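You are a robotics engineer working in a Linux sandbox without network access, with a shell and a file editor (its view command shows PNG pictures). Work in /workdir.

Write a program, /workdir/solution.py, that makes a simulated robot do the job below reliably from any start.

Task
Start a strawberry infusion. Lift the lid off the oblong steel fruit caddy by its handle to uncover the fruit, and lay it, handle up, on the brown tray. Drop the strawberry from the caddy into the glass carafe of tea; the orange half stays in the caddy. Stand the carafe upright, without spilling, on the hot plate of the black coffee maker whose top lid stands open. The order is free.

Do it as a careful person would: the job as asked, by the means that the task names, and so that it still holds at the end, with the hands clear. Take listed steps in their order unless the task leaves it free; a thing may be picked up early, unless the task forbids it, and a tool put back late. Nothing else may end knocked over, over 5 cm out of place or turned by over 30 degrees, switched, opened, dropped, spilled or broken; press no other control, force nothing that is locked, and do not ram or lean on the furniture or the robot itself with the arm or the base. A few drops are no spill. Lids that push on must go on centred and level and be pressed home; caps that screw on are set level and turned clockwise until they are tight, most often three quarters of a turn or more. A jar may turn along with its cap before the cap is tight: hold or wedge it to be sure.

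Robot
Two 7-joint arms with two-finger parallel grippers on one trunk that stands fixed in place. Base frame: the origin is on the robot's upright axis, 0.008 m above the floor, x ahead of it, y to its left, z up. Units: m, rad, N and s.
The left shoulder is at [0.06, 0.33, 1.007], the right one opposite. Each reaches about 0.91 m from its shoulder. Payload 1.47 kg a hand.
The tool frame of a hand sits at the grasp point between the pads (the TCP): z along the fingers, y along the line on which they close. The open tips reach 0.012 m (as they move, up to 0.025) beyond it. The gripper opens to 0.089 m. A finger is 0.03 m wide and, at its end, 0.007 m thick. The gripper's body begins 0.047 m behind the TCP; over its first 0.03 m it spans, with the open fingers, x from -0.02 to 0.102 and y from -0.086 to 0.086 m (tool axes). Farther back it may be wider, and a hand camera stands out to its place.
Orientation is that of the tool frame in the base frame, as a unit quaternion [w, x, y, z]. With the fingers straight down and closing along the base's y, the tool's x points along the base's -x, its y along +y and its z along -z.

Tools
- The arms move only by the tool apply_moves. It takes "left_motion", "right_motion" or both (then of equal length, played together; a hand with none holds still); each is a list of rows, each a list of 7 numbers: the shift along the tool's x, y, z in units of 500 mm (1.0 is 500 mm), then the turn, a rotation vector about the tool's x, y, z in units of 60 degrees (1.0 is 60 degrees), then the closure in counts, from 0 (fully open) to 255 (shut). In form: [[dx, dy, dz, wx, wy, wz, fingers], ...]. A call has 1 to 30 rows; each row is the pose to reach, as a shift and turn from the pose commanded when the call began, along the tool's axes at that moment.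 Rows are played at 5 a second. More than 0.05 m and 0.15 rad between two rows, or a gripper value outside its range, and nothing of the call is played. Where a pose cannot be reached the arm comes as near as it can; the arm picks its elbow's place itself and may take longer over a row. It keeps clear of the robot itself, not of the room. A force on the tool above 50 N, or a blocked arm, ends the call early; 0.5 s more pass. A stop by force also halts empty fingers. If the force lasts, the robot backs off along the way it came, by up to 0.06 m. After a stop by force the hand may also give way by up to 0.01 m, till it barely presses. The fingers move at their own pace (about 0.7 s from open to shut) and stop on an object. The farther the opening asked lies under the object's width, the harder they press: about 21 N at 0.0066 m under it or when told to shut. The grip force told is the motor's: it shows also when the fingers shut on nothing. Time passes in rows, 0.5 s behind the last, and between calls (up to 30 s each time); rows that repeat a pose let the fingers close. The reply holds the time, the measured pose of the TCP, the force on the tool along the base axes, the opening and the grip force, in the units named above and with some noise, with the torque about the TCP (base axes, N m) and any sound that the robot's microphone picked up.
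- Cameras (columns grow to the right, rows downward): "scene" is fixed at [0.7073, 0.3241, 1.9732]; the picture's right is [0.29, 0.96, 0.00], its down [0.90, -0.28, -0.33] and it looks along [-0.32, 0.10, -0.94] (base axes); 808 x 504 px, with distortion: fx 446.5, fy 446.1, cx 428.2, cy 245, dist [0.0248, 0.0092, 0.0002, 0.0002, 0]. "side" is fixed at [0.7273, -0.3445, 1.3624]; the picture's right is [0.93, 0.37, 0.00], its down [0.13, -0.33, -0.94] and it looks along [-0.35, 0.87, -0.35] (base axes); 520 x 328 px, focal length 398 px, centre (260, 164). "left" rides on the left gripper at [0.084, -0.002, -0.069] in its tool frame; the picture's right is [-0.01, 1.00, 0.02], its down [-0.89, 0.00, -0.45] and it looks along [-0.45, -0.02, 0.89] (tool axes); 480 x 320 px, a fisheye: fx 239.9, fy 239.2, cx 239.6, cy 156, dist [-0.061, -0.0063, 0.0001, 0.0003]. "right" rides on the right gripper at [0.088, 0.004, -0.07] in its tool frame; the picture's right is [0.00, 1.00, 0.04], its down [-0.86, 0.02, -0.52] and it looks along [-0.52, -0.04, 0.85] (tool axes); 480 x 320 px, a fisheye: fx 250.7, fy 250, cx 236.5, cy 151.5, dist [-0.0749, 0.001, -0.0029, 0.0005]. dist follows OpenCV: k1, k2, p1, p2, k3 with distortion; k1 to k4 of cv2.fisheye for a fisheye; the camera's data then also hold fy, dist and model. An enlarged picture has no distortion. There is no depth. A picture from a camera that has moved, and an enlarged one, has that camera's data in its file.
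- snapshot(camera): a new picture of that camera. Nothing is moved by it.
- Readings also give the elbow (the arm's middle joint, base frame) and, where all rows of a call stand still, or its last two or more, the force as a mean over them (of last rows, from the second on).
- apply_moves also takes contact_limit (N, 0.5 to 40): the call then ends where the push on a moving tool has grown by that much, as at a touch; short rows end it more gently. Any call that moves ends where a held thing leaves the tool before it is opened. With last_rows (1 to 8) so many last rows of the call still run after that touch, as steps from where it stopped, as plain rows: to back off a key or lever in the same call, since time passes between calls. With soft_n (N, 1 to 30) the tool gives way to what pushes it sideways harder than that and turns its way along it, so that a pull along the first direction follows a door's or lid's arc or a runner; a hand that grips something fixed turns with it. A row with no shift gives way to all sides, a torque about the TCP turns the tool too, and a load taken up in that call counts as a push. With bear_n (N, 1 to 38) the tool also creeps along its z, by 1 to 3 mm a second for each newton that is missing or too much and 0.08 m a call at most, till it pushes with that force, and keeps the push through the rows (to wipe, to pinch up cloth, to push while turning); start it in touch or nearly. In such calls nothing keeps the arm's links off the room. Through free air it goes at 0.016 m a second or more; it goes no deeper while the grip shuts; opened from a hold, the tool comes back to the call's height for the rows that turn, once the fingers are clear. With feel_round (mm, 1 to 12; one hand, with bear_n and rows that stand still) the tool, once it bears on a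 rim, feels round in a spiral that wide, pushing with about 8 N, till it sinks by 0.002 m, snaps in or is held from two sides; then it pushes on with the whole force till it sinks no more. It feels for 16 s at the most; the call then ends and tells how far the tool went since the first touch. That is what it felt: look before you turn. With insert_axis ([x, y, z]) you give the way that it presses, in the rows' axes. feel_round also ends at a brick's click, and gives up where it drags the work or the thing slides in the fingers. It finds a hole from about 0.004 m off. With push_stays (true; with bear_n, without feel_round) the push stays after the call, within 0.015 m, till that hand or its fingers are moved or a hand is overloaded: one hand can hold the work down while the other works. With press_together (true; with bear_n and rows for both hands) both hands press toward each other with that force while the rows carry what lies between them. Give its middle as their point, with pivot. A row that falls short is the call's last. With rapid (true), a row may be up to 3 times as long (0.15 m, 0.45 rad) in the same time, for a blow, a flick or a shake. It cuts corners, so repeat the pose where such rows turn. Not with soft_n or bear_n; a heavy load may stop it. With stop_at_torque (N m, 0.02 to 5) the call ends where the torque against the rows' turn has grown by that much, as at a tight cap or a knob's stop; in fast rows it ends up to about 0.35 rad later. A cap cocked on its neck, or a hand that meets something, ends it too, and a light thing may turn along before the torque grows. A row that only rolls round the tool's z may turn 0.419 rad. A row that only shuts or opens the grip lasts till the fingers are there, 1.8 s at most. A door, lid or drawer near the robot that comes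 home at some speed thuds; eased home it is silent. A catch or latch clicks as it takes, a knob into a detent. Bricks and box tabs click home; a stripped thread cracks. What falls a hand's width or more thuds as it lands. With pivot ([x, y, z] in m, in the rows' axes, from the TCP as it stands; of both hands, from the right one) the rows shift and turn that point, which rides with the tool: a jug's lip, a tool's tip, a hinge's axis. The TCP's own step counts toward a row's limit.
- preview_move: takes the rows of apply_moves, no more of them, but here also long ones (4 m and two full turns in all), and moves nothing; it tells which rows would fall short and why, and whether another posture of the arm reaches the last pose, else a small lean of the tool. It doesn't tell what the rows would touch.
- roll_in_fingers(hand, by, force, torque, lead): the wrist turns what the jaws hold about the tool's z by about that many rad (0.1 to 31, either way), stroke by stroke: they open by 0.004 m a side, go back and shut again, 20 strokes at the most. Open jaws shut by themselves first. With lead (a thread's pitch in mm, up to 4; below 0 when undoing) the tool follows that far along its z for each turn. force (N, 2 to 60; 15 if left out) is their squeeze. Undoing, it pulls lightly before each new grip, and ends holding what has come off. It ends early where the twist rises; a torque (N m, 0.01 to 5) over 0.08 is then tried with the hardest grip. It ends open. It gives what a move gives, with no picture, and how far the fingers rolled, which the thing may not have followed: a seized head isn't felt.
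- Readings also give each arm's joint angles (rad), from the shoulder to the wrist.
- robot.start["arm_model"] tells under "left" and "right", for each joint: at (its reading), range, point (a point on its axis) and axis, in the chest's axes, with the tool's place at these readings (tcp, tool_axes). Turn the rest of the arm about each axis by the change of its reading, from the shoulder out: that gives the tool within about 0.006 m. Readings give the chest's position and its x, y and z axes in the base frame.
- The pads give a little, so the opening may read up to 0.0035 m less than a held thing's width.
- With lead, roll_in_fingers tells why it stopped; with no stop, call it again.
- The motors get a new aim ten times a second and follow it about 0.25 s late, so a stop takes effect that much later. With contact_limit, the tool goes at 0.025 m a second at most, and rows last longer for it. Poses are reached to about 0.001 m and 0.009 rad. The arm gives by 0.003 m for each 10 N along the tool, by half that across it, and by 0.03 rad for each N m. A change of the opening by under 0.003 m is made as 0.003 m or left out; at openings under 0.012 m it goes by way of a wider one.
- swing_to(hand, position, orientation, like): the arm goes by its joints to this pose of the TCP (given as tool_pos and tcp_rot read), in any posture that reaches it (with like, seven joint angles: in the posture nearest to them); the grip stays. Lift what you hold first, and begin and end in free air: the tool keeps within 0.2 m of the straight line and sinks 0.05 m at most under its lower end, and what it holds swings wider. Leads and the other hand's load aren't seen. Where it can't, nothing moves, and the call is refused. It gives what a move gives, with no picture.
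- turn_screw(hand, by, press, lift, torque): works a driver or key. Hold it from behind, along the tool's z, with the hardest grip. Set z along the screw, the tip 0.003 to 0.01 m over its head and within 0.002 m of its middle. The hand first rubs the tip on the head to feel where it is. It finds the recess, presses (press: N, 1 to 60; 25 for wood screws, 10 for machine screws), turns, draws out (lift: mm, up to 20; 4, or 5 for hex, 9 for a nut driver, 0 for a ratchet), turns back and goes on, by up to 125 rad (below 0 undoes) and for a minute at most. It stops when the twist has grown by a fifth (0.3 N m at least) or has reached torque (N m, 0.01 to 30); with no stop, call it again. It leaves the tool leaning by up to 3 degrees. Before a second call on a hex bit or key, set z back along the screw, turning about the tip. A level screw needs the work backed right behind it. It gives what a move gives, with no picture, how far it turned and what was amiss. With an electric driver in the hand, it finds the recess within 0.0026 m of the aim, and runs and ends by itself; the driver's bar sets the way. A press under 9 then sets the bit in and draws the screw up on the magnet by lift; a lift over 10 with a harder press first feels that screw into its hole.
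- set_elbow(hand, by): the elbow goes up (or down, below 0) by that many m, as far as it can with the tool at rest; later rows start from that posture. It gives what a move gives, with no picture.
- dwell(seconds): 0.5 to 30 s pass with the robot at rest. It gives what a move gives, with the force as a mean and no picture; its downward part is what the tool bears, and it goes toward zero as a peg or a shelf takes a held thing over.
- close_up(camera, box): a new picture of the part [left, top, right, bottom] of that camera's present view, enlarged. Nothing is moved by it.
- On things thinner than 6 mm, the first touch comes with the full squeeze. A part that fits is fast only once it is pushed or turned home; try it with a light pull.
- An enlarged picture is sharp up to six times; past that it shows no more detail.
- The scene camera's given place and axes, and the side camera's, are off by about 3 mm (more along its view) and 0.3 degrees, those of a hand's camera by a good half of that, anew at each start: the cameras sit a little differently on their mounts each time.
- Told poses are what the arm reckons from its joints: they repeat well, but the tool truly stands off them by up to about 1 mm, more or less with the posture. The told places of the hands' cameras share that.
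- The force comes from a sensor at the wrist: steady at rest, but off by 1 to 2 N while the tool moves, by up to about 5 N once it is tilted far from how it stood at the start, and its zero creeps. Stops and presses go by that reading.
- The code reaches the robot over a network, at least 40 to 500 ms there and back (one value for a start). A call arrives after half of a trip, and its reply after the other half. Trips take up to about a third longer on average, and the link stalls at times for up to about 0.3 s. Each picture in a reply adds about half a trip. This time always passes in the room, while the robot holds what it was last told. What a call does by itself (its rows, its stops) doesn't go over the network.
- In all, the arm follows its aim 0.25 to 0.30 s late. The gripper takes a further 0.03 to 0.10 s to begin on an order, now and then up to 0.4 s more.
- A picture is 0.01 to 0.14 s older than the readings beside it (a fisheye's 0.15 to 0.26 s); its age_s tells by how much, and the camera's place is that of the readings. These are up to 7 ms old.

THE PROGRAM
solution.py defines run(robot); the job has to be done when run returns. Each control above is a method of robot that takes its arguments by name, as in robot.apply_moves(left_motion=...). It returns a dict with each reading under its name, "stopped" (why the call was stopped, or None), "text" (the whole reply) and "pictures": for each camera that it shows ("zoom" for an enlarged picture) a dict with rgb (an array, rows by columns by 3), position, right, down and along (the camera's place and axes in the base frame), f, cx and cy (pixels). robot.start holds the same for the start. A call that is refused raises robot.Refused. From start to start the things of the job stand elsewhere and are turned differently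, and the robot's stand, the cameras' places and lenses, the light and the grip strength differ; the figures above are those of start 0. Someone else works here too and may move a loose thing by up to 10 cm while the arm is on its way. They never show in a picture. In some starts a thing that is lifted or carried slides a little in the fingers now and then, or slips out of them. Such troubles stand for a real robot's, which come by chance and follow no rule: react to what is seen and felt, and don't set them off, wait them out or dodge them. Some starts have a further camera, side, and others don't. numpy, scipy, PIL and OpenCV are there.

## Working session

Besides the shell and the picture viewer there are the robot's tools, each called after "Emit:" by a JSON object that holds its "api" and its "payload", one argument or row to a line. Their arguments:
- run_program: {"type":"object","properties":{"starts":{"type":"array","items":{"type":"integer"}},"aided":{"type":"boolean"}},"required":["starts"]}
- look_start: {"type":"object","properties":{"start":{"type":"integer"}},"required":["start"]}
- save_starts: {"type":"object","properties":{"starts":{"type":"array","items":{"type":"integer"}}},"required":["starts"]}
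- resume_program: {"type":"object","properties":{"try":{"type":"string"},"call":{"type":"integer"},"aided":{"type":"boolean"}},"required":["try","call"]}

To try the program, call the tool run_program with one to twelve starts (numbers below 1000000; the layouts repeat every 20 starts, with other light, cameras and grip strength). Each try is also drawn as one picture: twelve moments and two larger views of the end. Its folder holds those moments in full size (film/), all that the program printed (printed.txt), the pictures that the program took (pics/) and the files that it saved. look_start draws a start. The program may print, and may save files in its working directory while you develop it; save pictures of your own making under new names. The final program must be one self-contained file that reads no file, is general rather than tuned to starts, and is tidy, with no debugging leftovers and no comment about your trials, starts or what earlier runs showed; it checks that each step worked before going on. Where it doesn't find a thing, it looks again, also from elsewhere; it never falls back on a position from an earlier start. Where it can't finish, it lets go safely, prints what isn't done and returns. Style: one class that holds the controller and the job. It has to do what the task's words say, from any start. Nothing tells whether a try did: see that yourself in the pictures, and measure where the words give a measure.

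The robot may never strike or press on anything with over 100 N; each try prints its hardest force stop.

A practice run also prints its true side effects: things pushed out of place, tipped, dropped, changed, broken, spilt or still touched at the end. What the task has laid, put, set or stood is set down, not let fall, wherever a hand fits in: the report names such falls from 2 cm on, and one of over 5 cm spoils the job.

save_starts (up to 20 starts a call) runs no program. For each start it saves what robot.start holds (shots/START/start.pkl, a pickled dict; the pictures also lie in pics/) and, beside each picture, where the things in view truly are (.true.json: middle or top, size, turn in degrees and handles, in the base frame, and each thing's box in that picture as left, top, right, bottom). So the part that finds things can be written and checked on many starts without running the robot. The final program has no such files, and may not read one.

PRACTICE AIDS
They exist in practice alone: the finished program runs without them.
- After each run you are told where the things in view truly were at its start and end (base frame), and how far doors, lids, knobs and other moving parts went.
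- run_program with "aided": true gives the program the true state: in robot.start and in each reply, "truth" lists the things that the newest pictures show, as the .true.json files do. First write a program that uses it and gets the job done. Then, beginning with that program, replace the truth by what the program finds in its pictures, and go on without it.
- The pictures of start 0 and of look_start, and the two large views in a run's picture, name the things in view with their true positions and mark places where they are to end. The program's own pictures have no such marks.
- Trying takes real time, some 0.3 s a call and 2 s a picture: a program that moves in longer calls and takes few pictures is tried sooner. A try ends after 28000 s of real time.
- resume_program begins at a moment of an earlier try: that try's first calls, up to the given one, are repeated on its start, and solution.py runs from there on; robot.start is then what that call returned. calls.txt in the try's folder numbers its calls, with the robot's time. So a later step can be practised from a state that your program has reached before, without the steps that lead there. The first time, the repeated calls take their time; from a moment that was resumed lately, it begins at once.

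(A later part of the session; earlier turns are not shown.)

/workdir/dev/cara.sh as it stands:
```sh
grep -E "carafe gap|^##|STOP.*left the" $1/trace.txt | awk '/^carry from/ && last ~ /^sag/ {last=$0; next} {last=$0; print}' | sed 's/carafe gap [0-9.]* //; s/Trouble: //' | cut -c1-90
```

Emit:
{"api": "run_program", "payload": {
  "starts": [38,46],
  "aided": true
}}

```text
start 38: the program ran to its end; ended at 155 s after 93 calls; force stops 0; side effects: none; picture: runs/018_start38/film.png
truly, at the start (base frame, m): pan lid middle [0.604, -0.146, 0.97], turned 11.0 degrees; serving tray middle [0.906, -0.187, 0.863], turned 87.0 degrees; coffee carafe middle [0.675, 0.148, 0.921], turned -170.0 degrees; front coffee maker hot plate top [0.891, 0.21, 0.887], turned -100.0 degrees; food pan middle [0.61, -0.143, 0.903], turned 12.0 degrees
truly, at the end (base frame, m): pan lid middle [0.604, -0.146, 0.97], turned 11.0 degrees; serving tray middle [0.906, -0.187, 0.863], turned 87.0 degrees; coffee carafe middle [0.861, 0.224, 0.955], turned -58.0 degrees; front coffee maker hot plate top [0.891, 0.21, 0.887], turned -100.0 degrees; front coffee maker switch middle [0.806, 0.226, 0.867], turned to -0.0 degrees (shut 0.0, open 44.0); front coffee maker middle [0.941, 0.201, 0.997], turned -100.0 degrees; middle coffee maker switch middle [0.801, 0.448, 0.867], turned to -0.0 degrees (shut 0.0, open 44.0); middle coffee maker middle [0.936, 0.428, 0.997], turned -98.0 degrees; middle coffee maker lid middle [0.938, 0.429, 1.15], turned to -0.0 degrees (shut 0.0, open 100.0); front coffee maker cord middle [1.105, 0.272, 0.867]; front coffee maker plug middle [1.137, 0.379, 0.885], turned -1.0 degrees; front coffee maker lid middle [1.096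, 0.173, 1.279], turned to 100.0 degrees (shut 0.0, open 100.0); food pan middle [0.61, -0.143, 0.903], turned 12.0 degrees; middle coffee maker cord middle [1.107, 0.497, 0.867]
truly, parts that move: front coffee maker switch turns from 0 (shut) to 44 (open) degrees: -0 at the start, -0 to -0 on the way, -0 at the end; middle coffee maker switch turns from 0 (shut) to 44 (open) degrees: -0 at the start, -0 to -0 on the way, -0 at the end; middle coffee maker lid turns from 0 (shut) to 100 (open) degrees: -0 at the start, -0 to -0 on the way, -0 at the end; front coffee maker lid turns from 0 (shut) to 100 (open) degrees: 100 at the start, 100 to 100 on the way, 100 at the end
Trouble: the carafe seems to have been moved.
Trouble: the carafe seems to have been moved.
Trouble: the carafe has sunk in the fingers.
False

start 46: the program ran to its end; ended at 122 s after 85 calls; force stops 0; side effects: none; picture: runs/018_start46/film.png
truly, at the start (base frame, m): pan lid middle [0.448, 0.414, 0.972], turned 62.0 degrees; serving tray middle [0.706, 0.622, 0.865], turned 141.0 degrees; coffee carafe middle [0.054, 0.724, 0.923], turned 163.0 degrees; front coffee maker hot plate top [0.367, 0.846, 0.889], turned -48.0 degrees; food pan middle [0.457, 0.416, 0.905], turned 63.0 degrees
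truly, at the end (base frame, m): pan lid middle [0.448, 0.414, 0.972], turned 62.0 degrees; serving tray middle [0.706, 0.622, 0.865], turned 141.0 degrees; coffee carafe middle [0.169, 0.703, 0.923], turned 87.0 degrees; front coffee maker hot plate top [0.367, 0.846, 0.889], turned -48.0 degrees; middle coffee maker switch middle [0.123, 0.919, 0.869], turned to -0.0 degrees (shut 0.0, open 44.0); middle coffee maker middle [0.222, 1.015, 0.999], turned -46.0 degrees; front coffee maker middle [0.405, 0.88, 0.999], turned -48.0 degrees; middle coffee maker lid middle [0.222, 1.016, 1.152], turned to -0.0 degrees (shut 0.0, open 100.0); food pan middle [0.457, 0.416, 0.905], turned 63.0 degrees
truly, parts that move: front coffee maker switch turns from 0 (shut) to 44 (open) degrees: -0 at the start, -0 to -0 on the way, -0 at the end; middle coffee maker switch turns from 0 (shut) to 44 (open) degrees: -0 at the start, -0 to -0 on the way, -0 at the end; middle coffee maker lid turns from 0 (shut) to 100 (open) degrees: -0 at the start, -0 to -0 on the way, -0 at the end
Trouble: the carafe seems to have been moved.
Trouble: something is in the way of the carafe.
Trouble: the carafe seems to have been moved.
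Trouble: something is in the way of the carafe.
False
```

```bash
cd /workdir; for s in 38 46; do grep "^plan\|^feel\|^fit" runs/018_start$s/trace.txt | sed 's/\[[^]]*\] score/score/' | tr '\n' ';'; echo; sh dev/cara.sh runs/018_start$s | head -30; done
```

```text
plan dock 1.09 24;plan to turn the carafe 3.02 63;fit carafe near score 0.67 err [-6.6  1.  -0.  -0.2];feel 0.0000;plan dock 0.54 10;plan to the hot plate 0.54 10;fit carafe near score 0.62 err [ 40.3  39.2  -0.  -64.9];plan dock 0.39 10;plan to the hot plate 0.39 10;fit carafe near score 0.64 err [ 40.   39.1  -0.  -65.5];feel 0.0000;plan dock 0.19 12;plan to the hot plate 0.19 12;fit carafe near score 0.46 err [  3.1  24.6   0.  -21.1];plan dock 0.19 12;plan to the hot plate 0.19 12;fit carafe near score 0.44 err [  6.5  27.4   0.  -30.4];feel 0.0000;
carry from grip 22.2 tcp [ 23.3  38.2 132. ] tilt 0 z 0 off [-223. -104.]
sag 5.0 grip 22.1 tcp [ 26.1  40.7 136.7] tilt 4 z 10 off [-225. -106.]
set_down grip 20.8 tcp [ 24.   29.2 150.6] tilt 6 z -3 off [-236.  -45.]
sag 3.8 grip 21.1 tcp [ 25.3  31.7 144.6] tilt 4 z -1 off [-234.  -43.]
sag 3.6 grip 21.6 tcp [ 25.2  31.7 144.2] tilt 3 z -1 off [-234.  -43.]
sag 3.4 grip 21.0 tcp [ 25.7  32.1 144.3] tilt 3 z -1 off [-233.  -43.]
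sag 1.9 grip 21.2 tcp [ 26.   32.2 144.3] tilt 3 z -1 off [-233.  -43.]
release grip 21.2 tcp [ 26.   32.2 144.3] tilt 3 z -1 off [-233.  -43.]
## the carafe seems to have been moved.
carry from grip 21.8 tcp [ 69.8   7.3 121.7] tilt 0 z 0 off [-231.  -42.]
sag 4.7 grip 22.2 tcp [ 66.8   6.5 129.7] tilt 4 z 5 off [-234.  -40.]
sag 5.1 grip 22.1 tcp [ 68.    7.1 126.9] tilt 2 z 9 off [-191.    3.]
sag 5.3 grip 21.4 tcp [ 68.1   7.4 126.9] tilt 2 z 40 off [-191.    3.]
sag 4.9 grip 21.8 tcp [ 67.2   7.  127.6] tilt 3 z 40 off [-192.    3.]
sag 4.8 grip 21.9 tcp [ 66.5  -0.8 127.5] tilt 2 z 39 off [-194.    2.]
sag 5.1 grip 21.6 tcp [ 65.6  -2.9 128.9] tilt 3 z 38 off [-196.    2.]
sag 5.1 grip 18.1 tcp [ 64.7 -17.6 130.6] tilt 4 z 36 off [-205.   -7.]
sag 5.0 grip 18.1 tcp [ 64.3 -16.3 129.9] tilt 4 z 37 off [-205.   -6.]
set_down grip 18.2 tcp [ 67.3 -16.4 126.1] tilt 2 z 33 off [-17. -10.]
sag -1.0 grip 17.8 tcp [ 68.1 -15.8 124.4] tilt 1 z 34 off [-16. -10.]
release grip 17.8 tcp [ 68.1 -15.8 124.4] tilt 1 z 34 off [-16. -10.]
## the carafe seems to have been moved.
carry from grip 21.2 tcp [ 68.9   6.  122.6] tilt 0 z 34 off [-15. -10.]
sag -1.2 grip 21.4 tcp [ 68.1   6.7 124.9] tilt 2 z 34 off [-16.  -8.]
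set_down grip 21.4 tcp [ 68.1   6.7 124.9] tilt 2 z 34 off [-16.  -8.]
sag -2.5 grip 22.0 tcp [ 68.1   6.5 124.9] tilt 2 z 34 off [-16.  -8.]
release grip 22.0 tcp [ 68.1   6.5 124.9] tilt 2 z 34 off [-16.  -8.]
## the carafe has sunk in the fingers.
## False
plan dock inf 0;plan to turn the carafe 0.28 25;fit carafe near score 0.73 err [-2.2  1.1  0.   0.2];feel 0.0000;plan dock 0.15 13;plan to the hot plate 0.15 13;fit carafe near score 0.59 err [ 28.1 -60.3   0.   47.9];plan dock 0.08 13;plan to the hot plate 0.08 13;fit carafe near score 0.65 err [ 45.  -37.9   0.   70.1];feel 0.0000;plan dock 0.08 13;plan to the hot plate 0.08 13;fit carafe near score 0.61 err [ 29.4 -61.8   0.   48.2];plan dock 0.08 13;plan to the hot plate 0.08 13;fit carafe near score 0.61 err [ 29.6 -62.7   0.   47.8];feel 0.0000;
carry from grip 27.8 tcp [ 71.6   0.2 115.3] tilt 0 z 0 off [-326.  140.]
sag 4.9 grip 27.7 tcp [ 70.8   0.4 115.4] tilt 0 z 14 off [-327.  138.]
set_down grip 27.7 tcp [ 70.7   0.5 115.4] tilt 0 z 14 off [-226.   41.]
sag 2.7 grip 27.6 tcp [ 71.9   0.7 115.2] tilt 0 z 0 off [-226.   42.]
sag 2.6 grip 28.1 tcp [ 71.    0.6 115.2] tilt 0 z 0 off [-226.   41.]
sag 2.6 grip 28.5 tcp [ 70.7   0.5 115.4] tilt 0 z 0 off [-226.   41.]
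sag 2.6 grip 28.2 tcp [ 70.8   0.6 115.4] tilt 0 z 0 off [-226.   41.]
release grip 28.2 tcp [ 70.8   0.6 115.4] tilt 0 z 0 off [-226.   41.]
## the carafe seems to have been moved.
carry from grip 27.8 tcp [ 70.1  -6.4 121.9] tilt 0 z 0 off [-226.   41.]
set_down grip 27.8 tcp [ 65.8  -6.2 131.9] tilt 4 z 2 off [-230.   37.]
sag 3.6 grip 28.1 tcp [ 70.5  -6.8 122.1] tilt 0 z 0 off [-226.   42.]
sag 2.5 grip 28.3 tcp [ 70.4  -6.9 121.8] tilt 0 z 0 off [-226.   42.]
sag 0.8 grip 28.6 tcp [ 70.2  -7.2 122. ] tilt 0 z 0 off [-226.   42.]
release grip 28.6 tcp [ 70.2  -7.2 122. ] tilt 0 z 0 off [-226.   42.]
## something is in the way of the carafe.
## the carafe seems to have been moved.
carry from grip 27.8 tcp [ 70.4  -6.3 121.8] tilt 0 z 0 off [-227.   42.]
set_down grip 27.3 tcp [ 67.2  -6.5 131.1] tilt 4 z 4 off [-228.   40.]
sag 3.3 grip 28.2 tcp [ 70.7  -6.2 121.7] tilt 0 z 0 off [-227.   42.]
sag 1.1 grip 27.7 tcp [ 70.8  -6.1 121.5] tilt 0 z 0 off [-227.   42.]
sag 2.7 grip 27.8 tcp [ 70.8  -6.1 121.8] tilt 0 z 0 off [-227.   42.]
sag 0.9 grip 27.6 tcp [ 71.   -6.1 121.4] tilt 0 z 0 off [-227.   42.]
release grip 27.6 tcp [ 71.   -6.1 121.4] tilt 0 z 0 off [-227.   42.]
## something is in the way of the carafe.
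## False
```

```bash
cd /workdir; ls; ls src dev runs | head -150; wc -l src/*
```

```text
dev
pics
runs
shots
solution.py
src
start0
dev:
aided.py
aided2.py
avg.py
build.sh
build_aided.sh
cara.sh
core0.py
data.py
e1.py
e2.py
e3.py
e4.py
e5.py
e6.py
ev.py
lib.py
mont.py
show.py
src_017
sum.py
t_berry.py
t_cal.py
t_cal2.py
t_col.py
t_false.py
t_hand.py
t_one.py
t_scene.py
tail.py
trace.py
x1.py
x2.py

runs:
002_start11
002_start4
003_start7
004_start7
005_start7
006_start27
006_start47
007_start4
008_start0
008_start4
009_start0
009_start18
009_start4
010_start21
010_start22
010_start23
010_start25
010_start26
010_start27
010_start28
010_start29
010_start30
010_start31
011_start22
012_start22
013_start22
014_start22
014_start42
015_start32
015_start33
015_start34
015_start35
015_start36
015_start37
015_start39
015_start41
015_start43
015_start49
016_start33
016_start34
017_start27
017_start31
017_start38
017_start40
017_start42
017_start44
017_start45
017_start46
018_start38
018_start46

src:
1_head.py
3_core.py
4_see.py
5_fit.py
5b_fruit.py
5c_find.py
6_job.py
   70 src/1_head.py
  334 src/3_core.py
   90 src/4_see.py
  136 src/5_fit.py
   57 src/5b_fruit.py
  107 src/5c_find.py
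  391 src/6_job.py
 1185 total
```

```bash
cd /workdir; cat src/1_head.py src/3_core.py
```

```text
"""Start a strawberry infusion with a two-armed robot.

The caddy's lid is laid on the tray, the strawberry is dropped into the carafe,
and the carafe is stood on the hot plate of the coffee maker with the open top.

Lengths are in metres and angles in radians, in the base frame.  The place of a
thing is (x, y, z of its foot, yaw, tilt).  A pose of a tool is a position and a
rotation matrix, and a way is a list of poses; most helpers take whole batches.
"""
import itertools
from types import SimpleNamespace

import cv2
import numpy as np
from scipy.spatial.transform import Rotation

X, Y, UP = np.eye(3)
DEG = np.pi / 180


class Infusion:
    """The controller of both arms and the job that they do."""

    HANDS = {"left": 1, "right": -1}
    OPEN = 0.0889                # widest opening of the fingers
    WORKTOP = 0.86               # height at which the counter is first looked for
    APPROACH = 0.055             # length of the straight way in to a handle
    LIFT = 0.015                 # of the carafe over the counter while it is carried
    PLATE_HEIGHT = 0.034         # hot plate over the foot of its coffee maker
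    CADDY_HEIGHT = 0.100
    CADDY_FLOOR = 0.004
    TRAY_FLOOR = 0.008
    LID_HALF = np.array([0.0885, 0.158])
    TRAY_HALF = np.array([0.150, 0.210])
    LID_BAR = 0.0315             # middle of the lid's handle over the lid's foot
    RIM_HEIGHT = 0.134           # of the carafe
    RIM_RADIUS = 0.0495
    HANDLE_BAR = np.array([0.0705, 0, 0.121])    # middle of the level top of the carafe's handle
    BERRY = np.array([0.0195, 0.017, 0.0145])    # half the strawberry's length, width and height

    # What the hands keep clear of, as upright prisms in each thing's own frame:
    # (middle x, half x, half y, corner radius, foot, top, flare, wall if hollow).
    MAKER_SOLIDS = [(0, .080, .074, .025, 0, .034, 0, 0), (-.088, .012, .010, 0, 0, .025, 0, 0),
                    (0, .017, .017, .017, .174, .258, .58, 0), (0, .066, .066, .066, .258, .29, 0, 0),
                    (.135, .063, .062, .010, 0, .290, 0, 0)]
    SOLIDS = {
        "maker": MAKER_SOLIDS + [(.22, .04, .075, 0, .28, .57, 0, 0)],
        "shut maker": MAKER_SOLIDS + [(.046, .14, .075, .03, .28, .315, 0, 0)],
        "carafe": [(0, .043, .043, .043, 0, .100, 0, .022), (0, .043, .043, .043, 0, .134, 0, .009),
                   (.083, .033, .007, .007, .033, .128, 0, 0)],
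        "caddy": [(0, .066, .129, .020, 0, .100, .06, .020)],
        "lid": [(0, .0885, .158, 0, 0, .006, 0, 0), (0, .004, .048, .004, 0, .037, 0, 0)],
        "tray": [(0, .150, .210, .030, 0, .018, 0, 0)],
        "orange": [(0, .037, .037, .037, 0, .036, -.4, 0)],
        "out of view": [(0, .240, .250, 0, 0, .300, 0, 0)],
    }

    # The heights over the counter and the tilts at which a thing may rest.
    RESTS = {"carafe": [(0, 0), (PLATE_HEIGHT, 0)],
             "lid": [(CADDY_HEIGHT, 0), (TRAY_FLOOR, 0), (.055, 36 * DEG), (.055, -36 * DEG)]}

    # The least scores of a fit that count: in a view from afar, and in a close look.
    SCORES = {"maker": (.70, .60), "tray": (.56, .56), "lid": (.55, .54), "caddy": (.15, .30),
              "carafe": (.42, .42), "strawberry": (.40, .55)}

    # Close looks: height and radius of what is looked at, camera distance, and pitches to try.
    LOOKS = {"maker": (.12, .20, .38, (45, 35, 55)), "plate": (.09, .16, .32, (50, 40, 60)),
             "lid": (.02, .20, .30, (10, 25, 40, 55)), "caddy": (.05, .20, .30, (0, 10, 20)),
             "carafe": (.11, .14, .27, (5, 15, 30)), "strawberry": (.01, .18, .28, (0, 15, 30, 45))}

    def __init__(self, robot):
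        self.robot = robot
        self.readings = dict(robot.start)
        self.arms = robot.start["arm_model"]
        self.chest = np.array(robot.start["chest position"])
        self.cameras = robot.start["pictures"]
        self.mounts = {hand: self.in_tool_frame(hand, self.cameras[hand]) for hand in self.HANDS}
        self.opening = dict.fromkeys(self.HANDS, self.OPEN)
        self.resting = set()
        self.random = np.random.default_rng(0)
        self.outlines = self.draw_outlines()
        self.camera_shifts = {camera: np.zeros(3) for camera in self.cameras}
        self.finger_views = {hand: [] for hand in self.HANDS}
        self.counter = self.WORKTOP
        self.places = {}
        self.fixtures = []
        self.doubted = None
        self.handled = set()
        self.load = None
        scene = self.cameras["scene"]
        self.middle = scene["position"] + scene["along"] * (
            (self.counter - scene["position"][2]) / scene["along"][2])

    # ------------------------------------------------------------------ geometry

    @staticmethod
    def heading(angle):
        return np.stack([np.cos(angle), np.sin(angle), np.zeros(np.shape(angle))], -1)

    @staticmethod
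    def wrap(angle, period=2 * np.pi):
        return (angle + period / 2) % period - period / 2

    @staticmethod
    def unit(vector):
        return vector / (np.linalg.norm(vector, axis=-1, keepdims=True) + 1e-12)

    @staticmethod
    def turn(axis, angle):
        """Rotation matrices about one axis."""
        cross = np.cross(np.eye(3), axis / np.linalg.norm(axis))
        angle = np.asarray(angle, float)[..., None, None]
        return np.eye(3) + np.sin(angle) * cross + (1 - np.cos(angle)) * (cross @ cross)

    @staticmethod
    def choices(*options):
        """Every combination of the options, as one array for each of them."""
        return np.array(list(itertools.product(*options)), float).T

    def aim(self, yaw, lean=0.0, toward=0.0):
        """Fingers down with the camera at `yaw`, then leaning to point toward a bearing."""
        return (self.turn(UP, toward) @ self.turn(Y, -np.asarray(lean))
                @ self.turn(UP, yaw - toward) @ np.diag([1.0, -1.0, -1.0]))

    @staticmethod
    def apart(one, other):
        """Level distance between points or places."""
        return np.linalg.norm(one[..., :2] - other[..., :2], axis=-1)

    def axes(self, places):
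        return self.turn(UP, places[..., 3]) @ self.turn(Y, places[..., 4])

    def to_world(self, places, points):
        """Rows of points in a thing's own frame, as they lie at each of its places."""
        return places[..., None, :3] + np.asarray(points) @ self.axes(places).swapaxes(-1, -2)

    def to_local(self, place, points):
        return (points - place[:3]) @ self.axes(place)

    def beside(self, place, x, y):
        return np.r_[self.to_world(place, [(x, y, 0)])[0], place[3:]]

    def shoulder(self, hand):
        return self.chest + self.arms[hand]["point"][0]

    def bearing(self, hand, point):
        offset = point[..., :3] - self.shoulder(hand)
        return np.arctan2(offset[..., 1], offset[..., 0])

    def nearest_hands(self, point):
        return sorted(self.HANDS, key=lambda hand: self.apart(point, self.shoulder(hand)))

    # ------------------------------------------------------------------ planning

    def chain(self, hand, joints):
        """Tool positions, tool axes, joint points and joint axes for rows of joint angles."""
        arm = self.arms[hand]
        rot = np.tile(np.eye(3), (len(joints), 1, 1))
        shift = self.chest
        points, axes = [], []
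        for angle, zero, point, axis in zip(joints.T, arm["at"], arm["point"], arm["axis"]):
            points.append(rot @ point + shift)
            axes.append(rot @ axis)
            rot = rot @ self.turn(np.array(axis), angle - zero)
            shift = points[-1] - rot @ point
        return (rot @ arm["tcp"] + shift, rot @ np.transpose(arm["tool_axes"]),
                np.stack(points, 1), np.stack(axes, 1))

    def posture(self, hand, pos, rot):
        """Elbow-up joint angles for tool poses, and their strain (over 1: out of reach)."""
        joints = np.tile([0, 0.2, 0, 1.0, 0, 1.2, 0], (len(pos), 1))
        joints[:, 0] = self.arms[hand]["axis"][0][2] * self.bearing(hand, pos - 0.25 * rot[..., 2])
        joints[:, 3] -= 0.6 * rot[:, 2, 2]
        for joint, tool_axis in ((4, 2), (6, 0)):
            _, now, _, axes = self.chain(hand, joints)
            have, want = (np.cross(axes[:, joint], frame[..., tool_axis]) for frame in (now, rot))
            joints[:, joint] = np.arctan2((np.cross(have, want) * axes[:, joint]).sum(1), (have * want).sum(1))
        free = [0, 1, 3, 4, 5, 6]
        for _ in range(20):
            tcp, now, points, axes = self.chain(hand, joints)
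            twist = Rotation.from_matrix(rot @ now.swapaxes(1, 2)).as_rotvec()
            error = np.hstack([pos - tcp, 0.3 * twist])
            rates = np.concatenate([np.cross(axes, tcp[:, None] - points), 0.3 * axes], 2)[:, free]
            step = np.linalg.solve(rates @ rates.swapaxes(1, 2) + 1e-4 * np.eye(6),
                                   rates @ error[..., None])[..., 0]
            joints[:, free] += step / np.maximum(1, np.abs(step).max(1, keepdims=True) / 0.4)
        joints[:, 6] = self.wrap(joints[:, 6])
        strain = 1e3 * np.linalg.norm(error, axis=1)
        for joint, easy, limit in ((0, 2.4, 2.9), (0, -2.4, -2.9), (1, -1.3, -1.9), (3, 1.0, 0.6),
                                   (3, 2.55, 2.92), (4, 1.6, 2.9), (4, -1.6, -2.9), (5, 0.6, 0.22),
                                   (5, 2.5, 2.9), (6, 2.55, 2.92), (6, -2.55, -2.92)):
            strain = np.maximum(strain, (joints[:, joint] - easy) / (limit - easy))
        return joints, strain

    def hand_points(self, hand, opening):
        """Points on the outside of a hand, in its tool frame."""
        half, tip = opening / 2, self.finger_reach(opening)
        knuckle = np.array([.007, np.interp(opening, [0, .054, .089], [.052, .075, .086]),
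                            np.interp(opening, [0, .054, .089], [-.038, -.052, -.066])])
        joint = np.array([.014, half + .020, tip - .046])
        corners = [(.016, half, tip), (.016, half + .007, tip), (.011, half + .014, tip - .009),
                   (.016, half + .011, tip - .022), (.016, half + .014, tip - .036),
                   joint, (joint + knuckle) / 2, knuckle, knuckle - (0, .004, .014)]
        for back in (.047, .058, .069, .08, .10, .125, .15, .19):
            depth = np.interp(back, [.047, .15], [.026, .039])
            width = np.interp(back, [.047, .06, .11, .15], [.046, .051, .050, .043])
            corners += [(depth, 0.4 * width, -back), (0.7 * depth, width, -back)]
        body = np.array(corners)[:, None] * [(1, 1, 1), (1, -1, 1), (-1, 1, 1), (-1, -1, 1)]
        lens = self.mounts[hand]["position"]
        extras = np.array([(-.058, 0, -.079), (-.043, 0, -.079), (-.058, 0, -.098), (-.058, 0, -.118),
                           *np.linspace((.032, 0, -.048), lens + (.009, 0, .006), 6),
                           lens + (.018, 0, .004), lens + (.024, 0, -.013), lens + (.004, 0, -.027)])
        return np.vstack([body.reshape(-1, 3), extras + .018 * Y, extras, extras - .018 * Y])

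    @staticmethod
    def finger_reach(opening):
        """How far the fingertips stand beyond the tool's grasp point."""
        return np.interp(opening, [0, .02, .04, .054, .07, .089], [.0243, .025, .024, .022, .0185, .012])

    def clearance(self, points, ignore=()):
        """Distance from points to the counter or to the nearest thing that is known."""
        nearest = points[..., 2] - self.counter + ("counter" in ignore)
        for kind, place in [*self.places.items(), *self.fixtures]:
            if kind in ignore or kind not in self.SOLIDS:
                continue
            x, y, z = np.moveaxis(self.to_local(place, points).astype(np.float32), -1, 0)
            for middle, half_x, half_y, radius, foot, top, flare, wall in self.SOLIDS[kind]:
                dx, dy = np.abs(x - middle) - half_x + radius, np.abs(y) - half_y + radius
                side = (np.hypot(np.maximum(dx, 0), np.maximum(dy, 0)) - radius
                        + np.minimum(np.maximum(dx, dy), 0) - flare * (np.clip(z, foot, top) - foot))
                if wall:
                    side = np.abs(side - wall / 2) - wall / 2
                nearest = np.minimum(nearest, np.maximum(side, np.maximum(foot - z, z - top)))
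        return nearest

    def arm_clearance(self, hand, joints, opening, ignore=()):
        """Distance from the hand and the arm to the room, for rows of joint angles."""
        pos, rot, points, _ = self.chain(hand, joints)
        shell = pos[:, None] + self.hand_points(hand, opening) @ rot.swapaxes(1, 2)
        elbow, wrist = points[:, 3], points[:, 5]
        links = np.stack([pos - 0.247 * rot[..., 2]]
                         + [wrist + part * (elbow - wrist) for part in np.linspace(0, 1, 5)], 1)
        return np.minimum(self.clearance(shell, ignore).min(1),
                          self.clearance(links, ignore).min(1) - 0.055)

    def effort(self, hand, pos, rot, opening, margin, ignore=()):
        """Cost of ways given as (way, step) arrays of poses; infinite where one won't do."""
        ways, steps = pos.shape[:2]
        rot = np.broadcast_to(rot, (ways, steps, 3, 3))
        joints, strain = self.posture(hand, pos.reshape(-1, 3), rot.reshape(-1, 3, 3))
        joints, strain = joints.reshape(ways, steps, 7), strain.reshape(ways, steps).max(1)
        able = (strain <= 1) & (np.abs(np.diff(joints, axis=1)) < 2.5).all((1, 2))
        cost = np.full(ways, np.inf)
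        if able.any():
            room = self.arm_clearance(hand, joints[able].reshape(-1, 7), opening, ignore)
            room = room.reshape(-1, steps).min(1)
            travel = np.abs(joints[able, 0] - self.joints(hand)).max(1)
            travel += np.abs(np.diff(joints[able], axis=1)).max(2).sum(1)
            cost[able] = np.where(room < margin, np.inf, strain[able] ** 2 + 0.04 * travel
                                  + (margin / np.maximum(room, margin)) ** 2)
        return cost

    @staticmethod
    def cheapest(cost, what):
        if not np.isfinite(cost).any():
            raise RuntimeError(f"there is no clear way {what}")
        return np.argmin(cost)

    # ------------------------------------------------------------------ moving

    def call(self, control, **arguments):
        reply = getattr(self.robot, control)(**arguments)
        self.readings.update(reply)
        return reply

    def pose(self, hand):
        w, x, y, z = self.readings[f"{hand}_tcp_rot"]
        return np.array(self.readings[f"{hand}_tool_pos"]), Rotation.from_quat([x, y, z, w]).as_matrix()

    def joints(self, hand):
        return np.array(self.readings[f"{hand}_joint angles"])

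    def gap(self, hand):
        return self.readings[f"{hand}_finger_gap"]

    def grip_force(self, hand):
        return self.readings[f"{hand}_gripper_force"]

    def steady_force(self, hand):
        return np.array(self.call("dwell", seconds=0.6)[f"{hand}_contact_force"])

    def rows(self, hand, poses):
        """Poses as rows of a move that begins at the hand's present pose."""
        start, axes = self.pose(hand)
        closure = int(np.clip(round(255 * (1 - self.opening[hand] / self.OPEN)), 0, 255))
        rows, last = [], np.zeros(3)
        for pos, rot in poses:
            twist = Rotation.from_matrix(axes.T @ rot).as_rotvec()
            other = twist - 2 * np.pi * self.unit(twist)
            last = twist if np.linalg.norm(twist - last) <= np.linalg.norm(other - last) else other
            rows.append([*((pos - start) @ axes / 0.5).tolist(), *(last / (60 * DEG)).tolist(), closure])
        return rows

    def in_reach(self, hand, poses):
        reply = self.robot.preview_move(**{f"{hand}_motion": self.rows(hand, poses)})
        return "fall short" not in reply["text"]

    def move(self, hand, way, speed=0.15, spin=0.6, **limits):
        """Go along straight lines through the poses; tell whether the last one was reached."""
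        pos, rot = self.pose(hand)
        steps = []
        for goal, goal_rot in way:
            twist = Rotation.from_matrix(rot.T @ goal_rot).as_rotvec()
            seconds = max(np.linalg.norm(goal - pos) / speed, np.linalg.norm(twist) / spin)
            for part in np.linspace(0, 1, int(5 * seconds) + 2)[1:]:
                steps.append((pos + part * (goal - pos),
                              rot @ Rotation.from_rotvec(part * twist).as_matrix()))
            pos, rot = goal, goal_rot
        self.resting.discard(hand)
        for first in range(0, len(steps), 30):
            batch = steps[first:first + 30]
            reply = self.call("apply_moves", **{f"{hand}_motion": self.rows(hand, batch)}, **limits)
            pos, rot = self.pose(hand)
            if (reply["stopped"] or np.linalg.norm(pos - batch[-1][0]) > 0.012
                    or Rotation.from_matrix(rot.T @ batch[-1][1]).magnitude() > 0.028):
                return False
        return True

    def set_fingers(self, hand, *openings):
        rows = []
        for opening in openings:
            self.opening[hand] = opening
            rows += self.rows(hand, [self.pose(hand)])
        self.call("apply_moves", **{f"{hand}_motion": rows})

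    def feel_to(self, hand, pos, rot, speed=0.02):
        """Go slowly to a pose or to the first touch; tell how far the hand fell short."""
        free = self.steady_force(hand)
        for _ in range(4):
            if self.move(hand, [(pos, rot)], speed=speed, contact_limit=3.5):
                return 0.0
            if np.linalg.norm(self.steady_force(hand) - free) > 1.5:
                break
        return np.linalg.norm(pos - self.pose(hand)[0])

    def swing(self, hand, pos, rot, joints):
        x, y, z, w = Rotation.from_matrix(rot).as_quat().tolist()
        try:
            reply = self.call("swing_to", hand=hand, position=pos.tolist(),
                              orientation=[w, x, y, z], like=joints.tolist())
        except self.robot.Refused:
            return False
        self.resting.discard(hand)
        return not reply["stopped"]

    def stand_offs(self, hand, pos, rot):
        """Places with free air round the hand that a straight line joins to a pose."""
        inward = -self.heading(self.bearing(hand, pos))
        shifts = [0 * UP] + [size * way for size in (0.04, 0.08, 0.14, 0.22) for way in
                             (-rot[:, 2], UP, self.unit(UP + inward), inward)]
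        lines = pos + np.linspace(0, 1, 6)[:, None] * np.array(shifts)[:, None]
        joints, strain = self.posture(hand, lines.reshape(-1, 3), np.tile(rot, (lines.size // 3, 1, 1)))
        room = self.arm_clearance(hand, joints, self.opening[hand]).reshape(-1, 6)
        fine = (strain[5::6] <= 1) & (room.min(1) >= min(room[0, 0], 0.02) - 0.002) & (room[:, 5] > 0.02)
        return list(zip(lines[fine, 5], joints[5::6][fine]))

    def travel(self, hand, pos, rot):
        """Take a hand through free air to a pose, ending in the elbow-up posture."""
        start, axes = self.pose(hand)
        exits = [(start, self.joints(hand))] + [
            choice for choice in self.stand_offs(hand, start, axes) if (choice[0] != start).any()]
        routes = sorted(itertools.product(exits, self.stand_offs(hand, pos, rot)), key=lambda route:
                        np.linalg.norm(route[0][0] - start) + np.linalg.norm(route[1][0] - pos))
        for (out, first), (entry, last) in routes:
            if self.arm_clearance(hand, np.linspace(first, last, 25), self.opening[hand]).min() > 0.02:
                return ((np.allclose(out, start) or self.move(hand, [(out, axes)]))
                        and self.swing(hand, entry, rot, last)
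                        and (np.allclose(entry, pos) or self.move(hand, [(pos, rot)])))
        return False

    def rest(self, hand):
        """Put an arm out of the way of the work, the other arm and the scene camera."""
        if hand in self.resting:
            return
        poses = []
        for aside in (90 * DEG, 35 * DEG):
            angle = self.bearing(hand, self.middle) + self.HANDS[hand] * aside
            poses.append((self.shoulder(hand) + 0.3 * self.heading(angle) + 0.25 * UP, self.aim(angle)))
        if self.travel(hand, *poses[0]) or (self.travel(hand, *poses[1]) and self.travel(hand, *poses[0])):
            self.resting.add(hand)

    def go_to(self, hand, pos, rot, opening=None):
        """Bring a hand to the work, with the other arm out of its way."""
        self.rest("left" if hand == "right" else "right")
        if opening is not None and opening < self.opening[hand]:
            self.set_fingers(hand, opening)
        if not self.travel(hand, pos, rot):
            angle = self.bearing(hand, pos)
            halfway = self.shoulder(hand) + 0.33 * self.heading(angle) + 0.25 * UP
            if not (self.travel(hand, halfway, self.aim(angle)) and self.travel(hand, pos, rot)):
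                raise RuntimeError(f"the {hand} arm cannot get to the work")
        if opening is not None and opening > self.opening[hand]:
            self.set_fingers(hand, opening)
```

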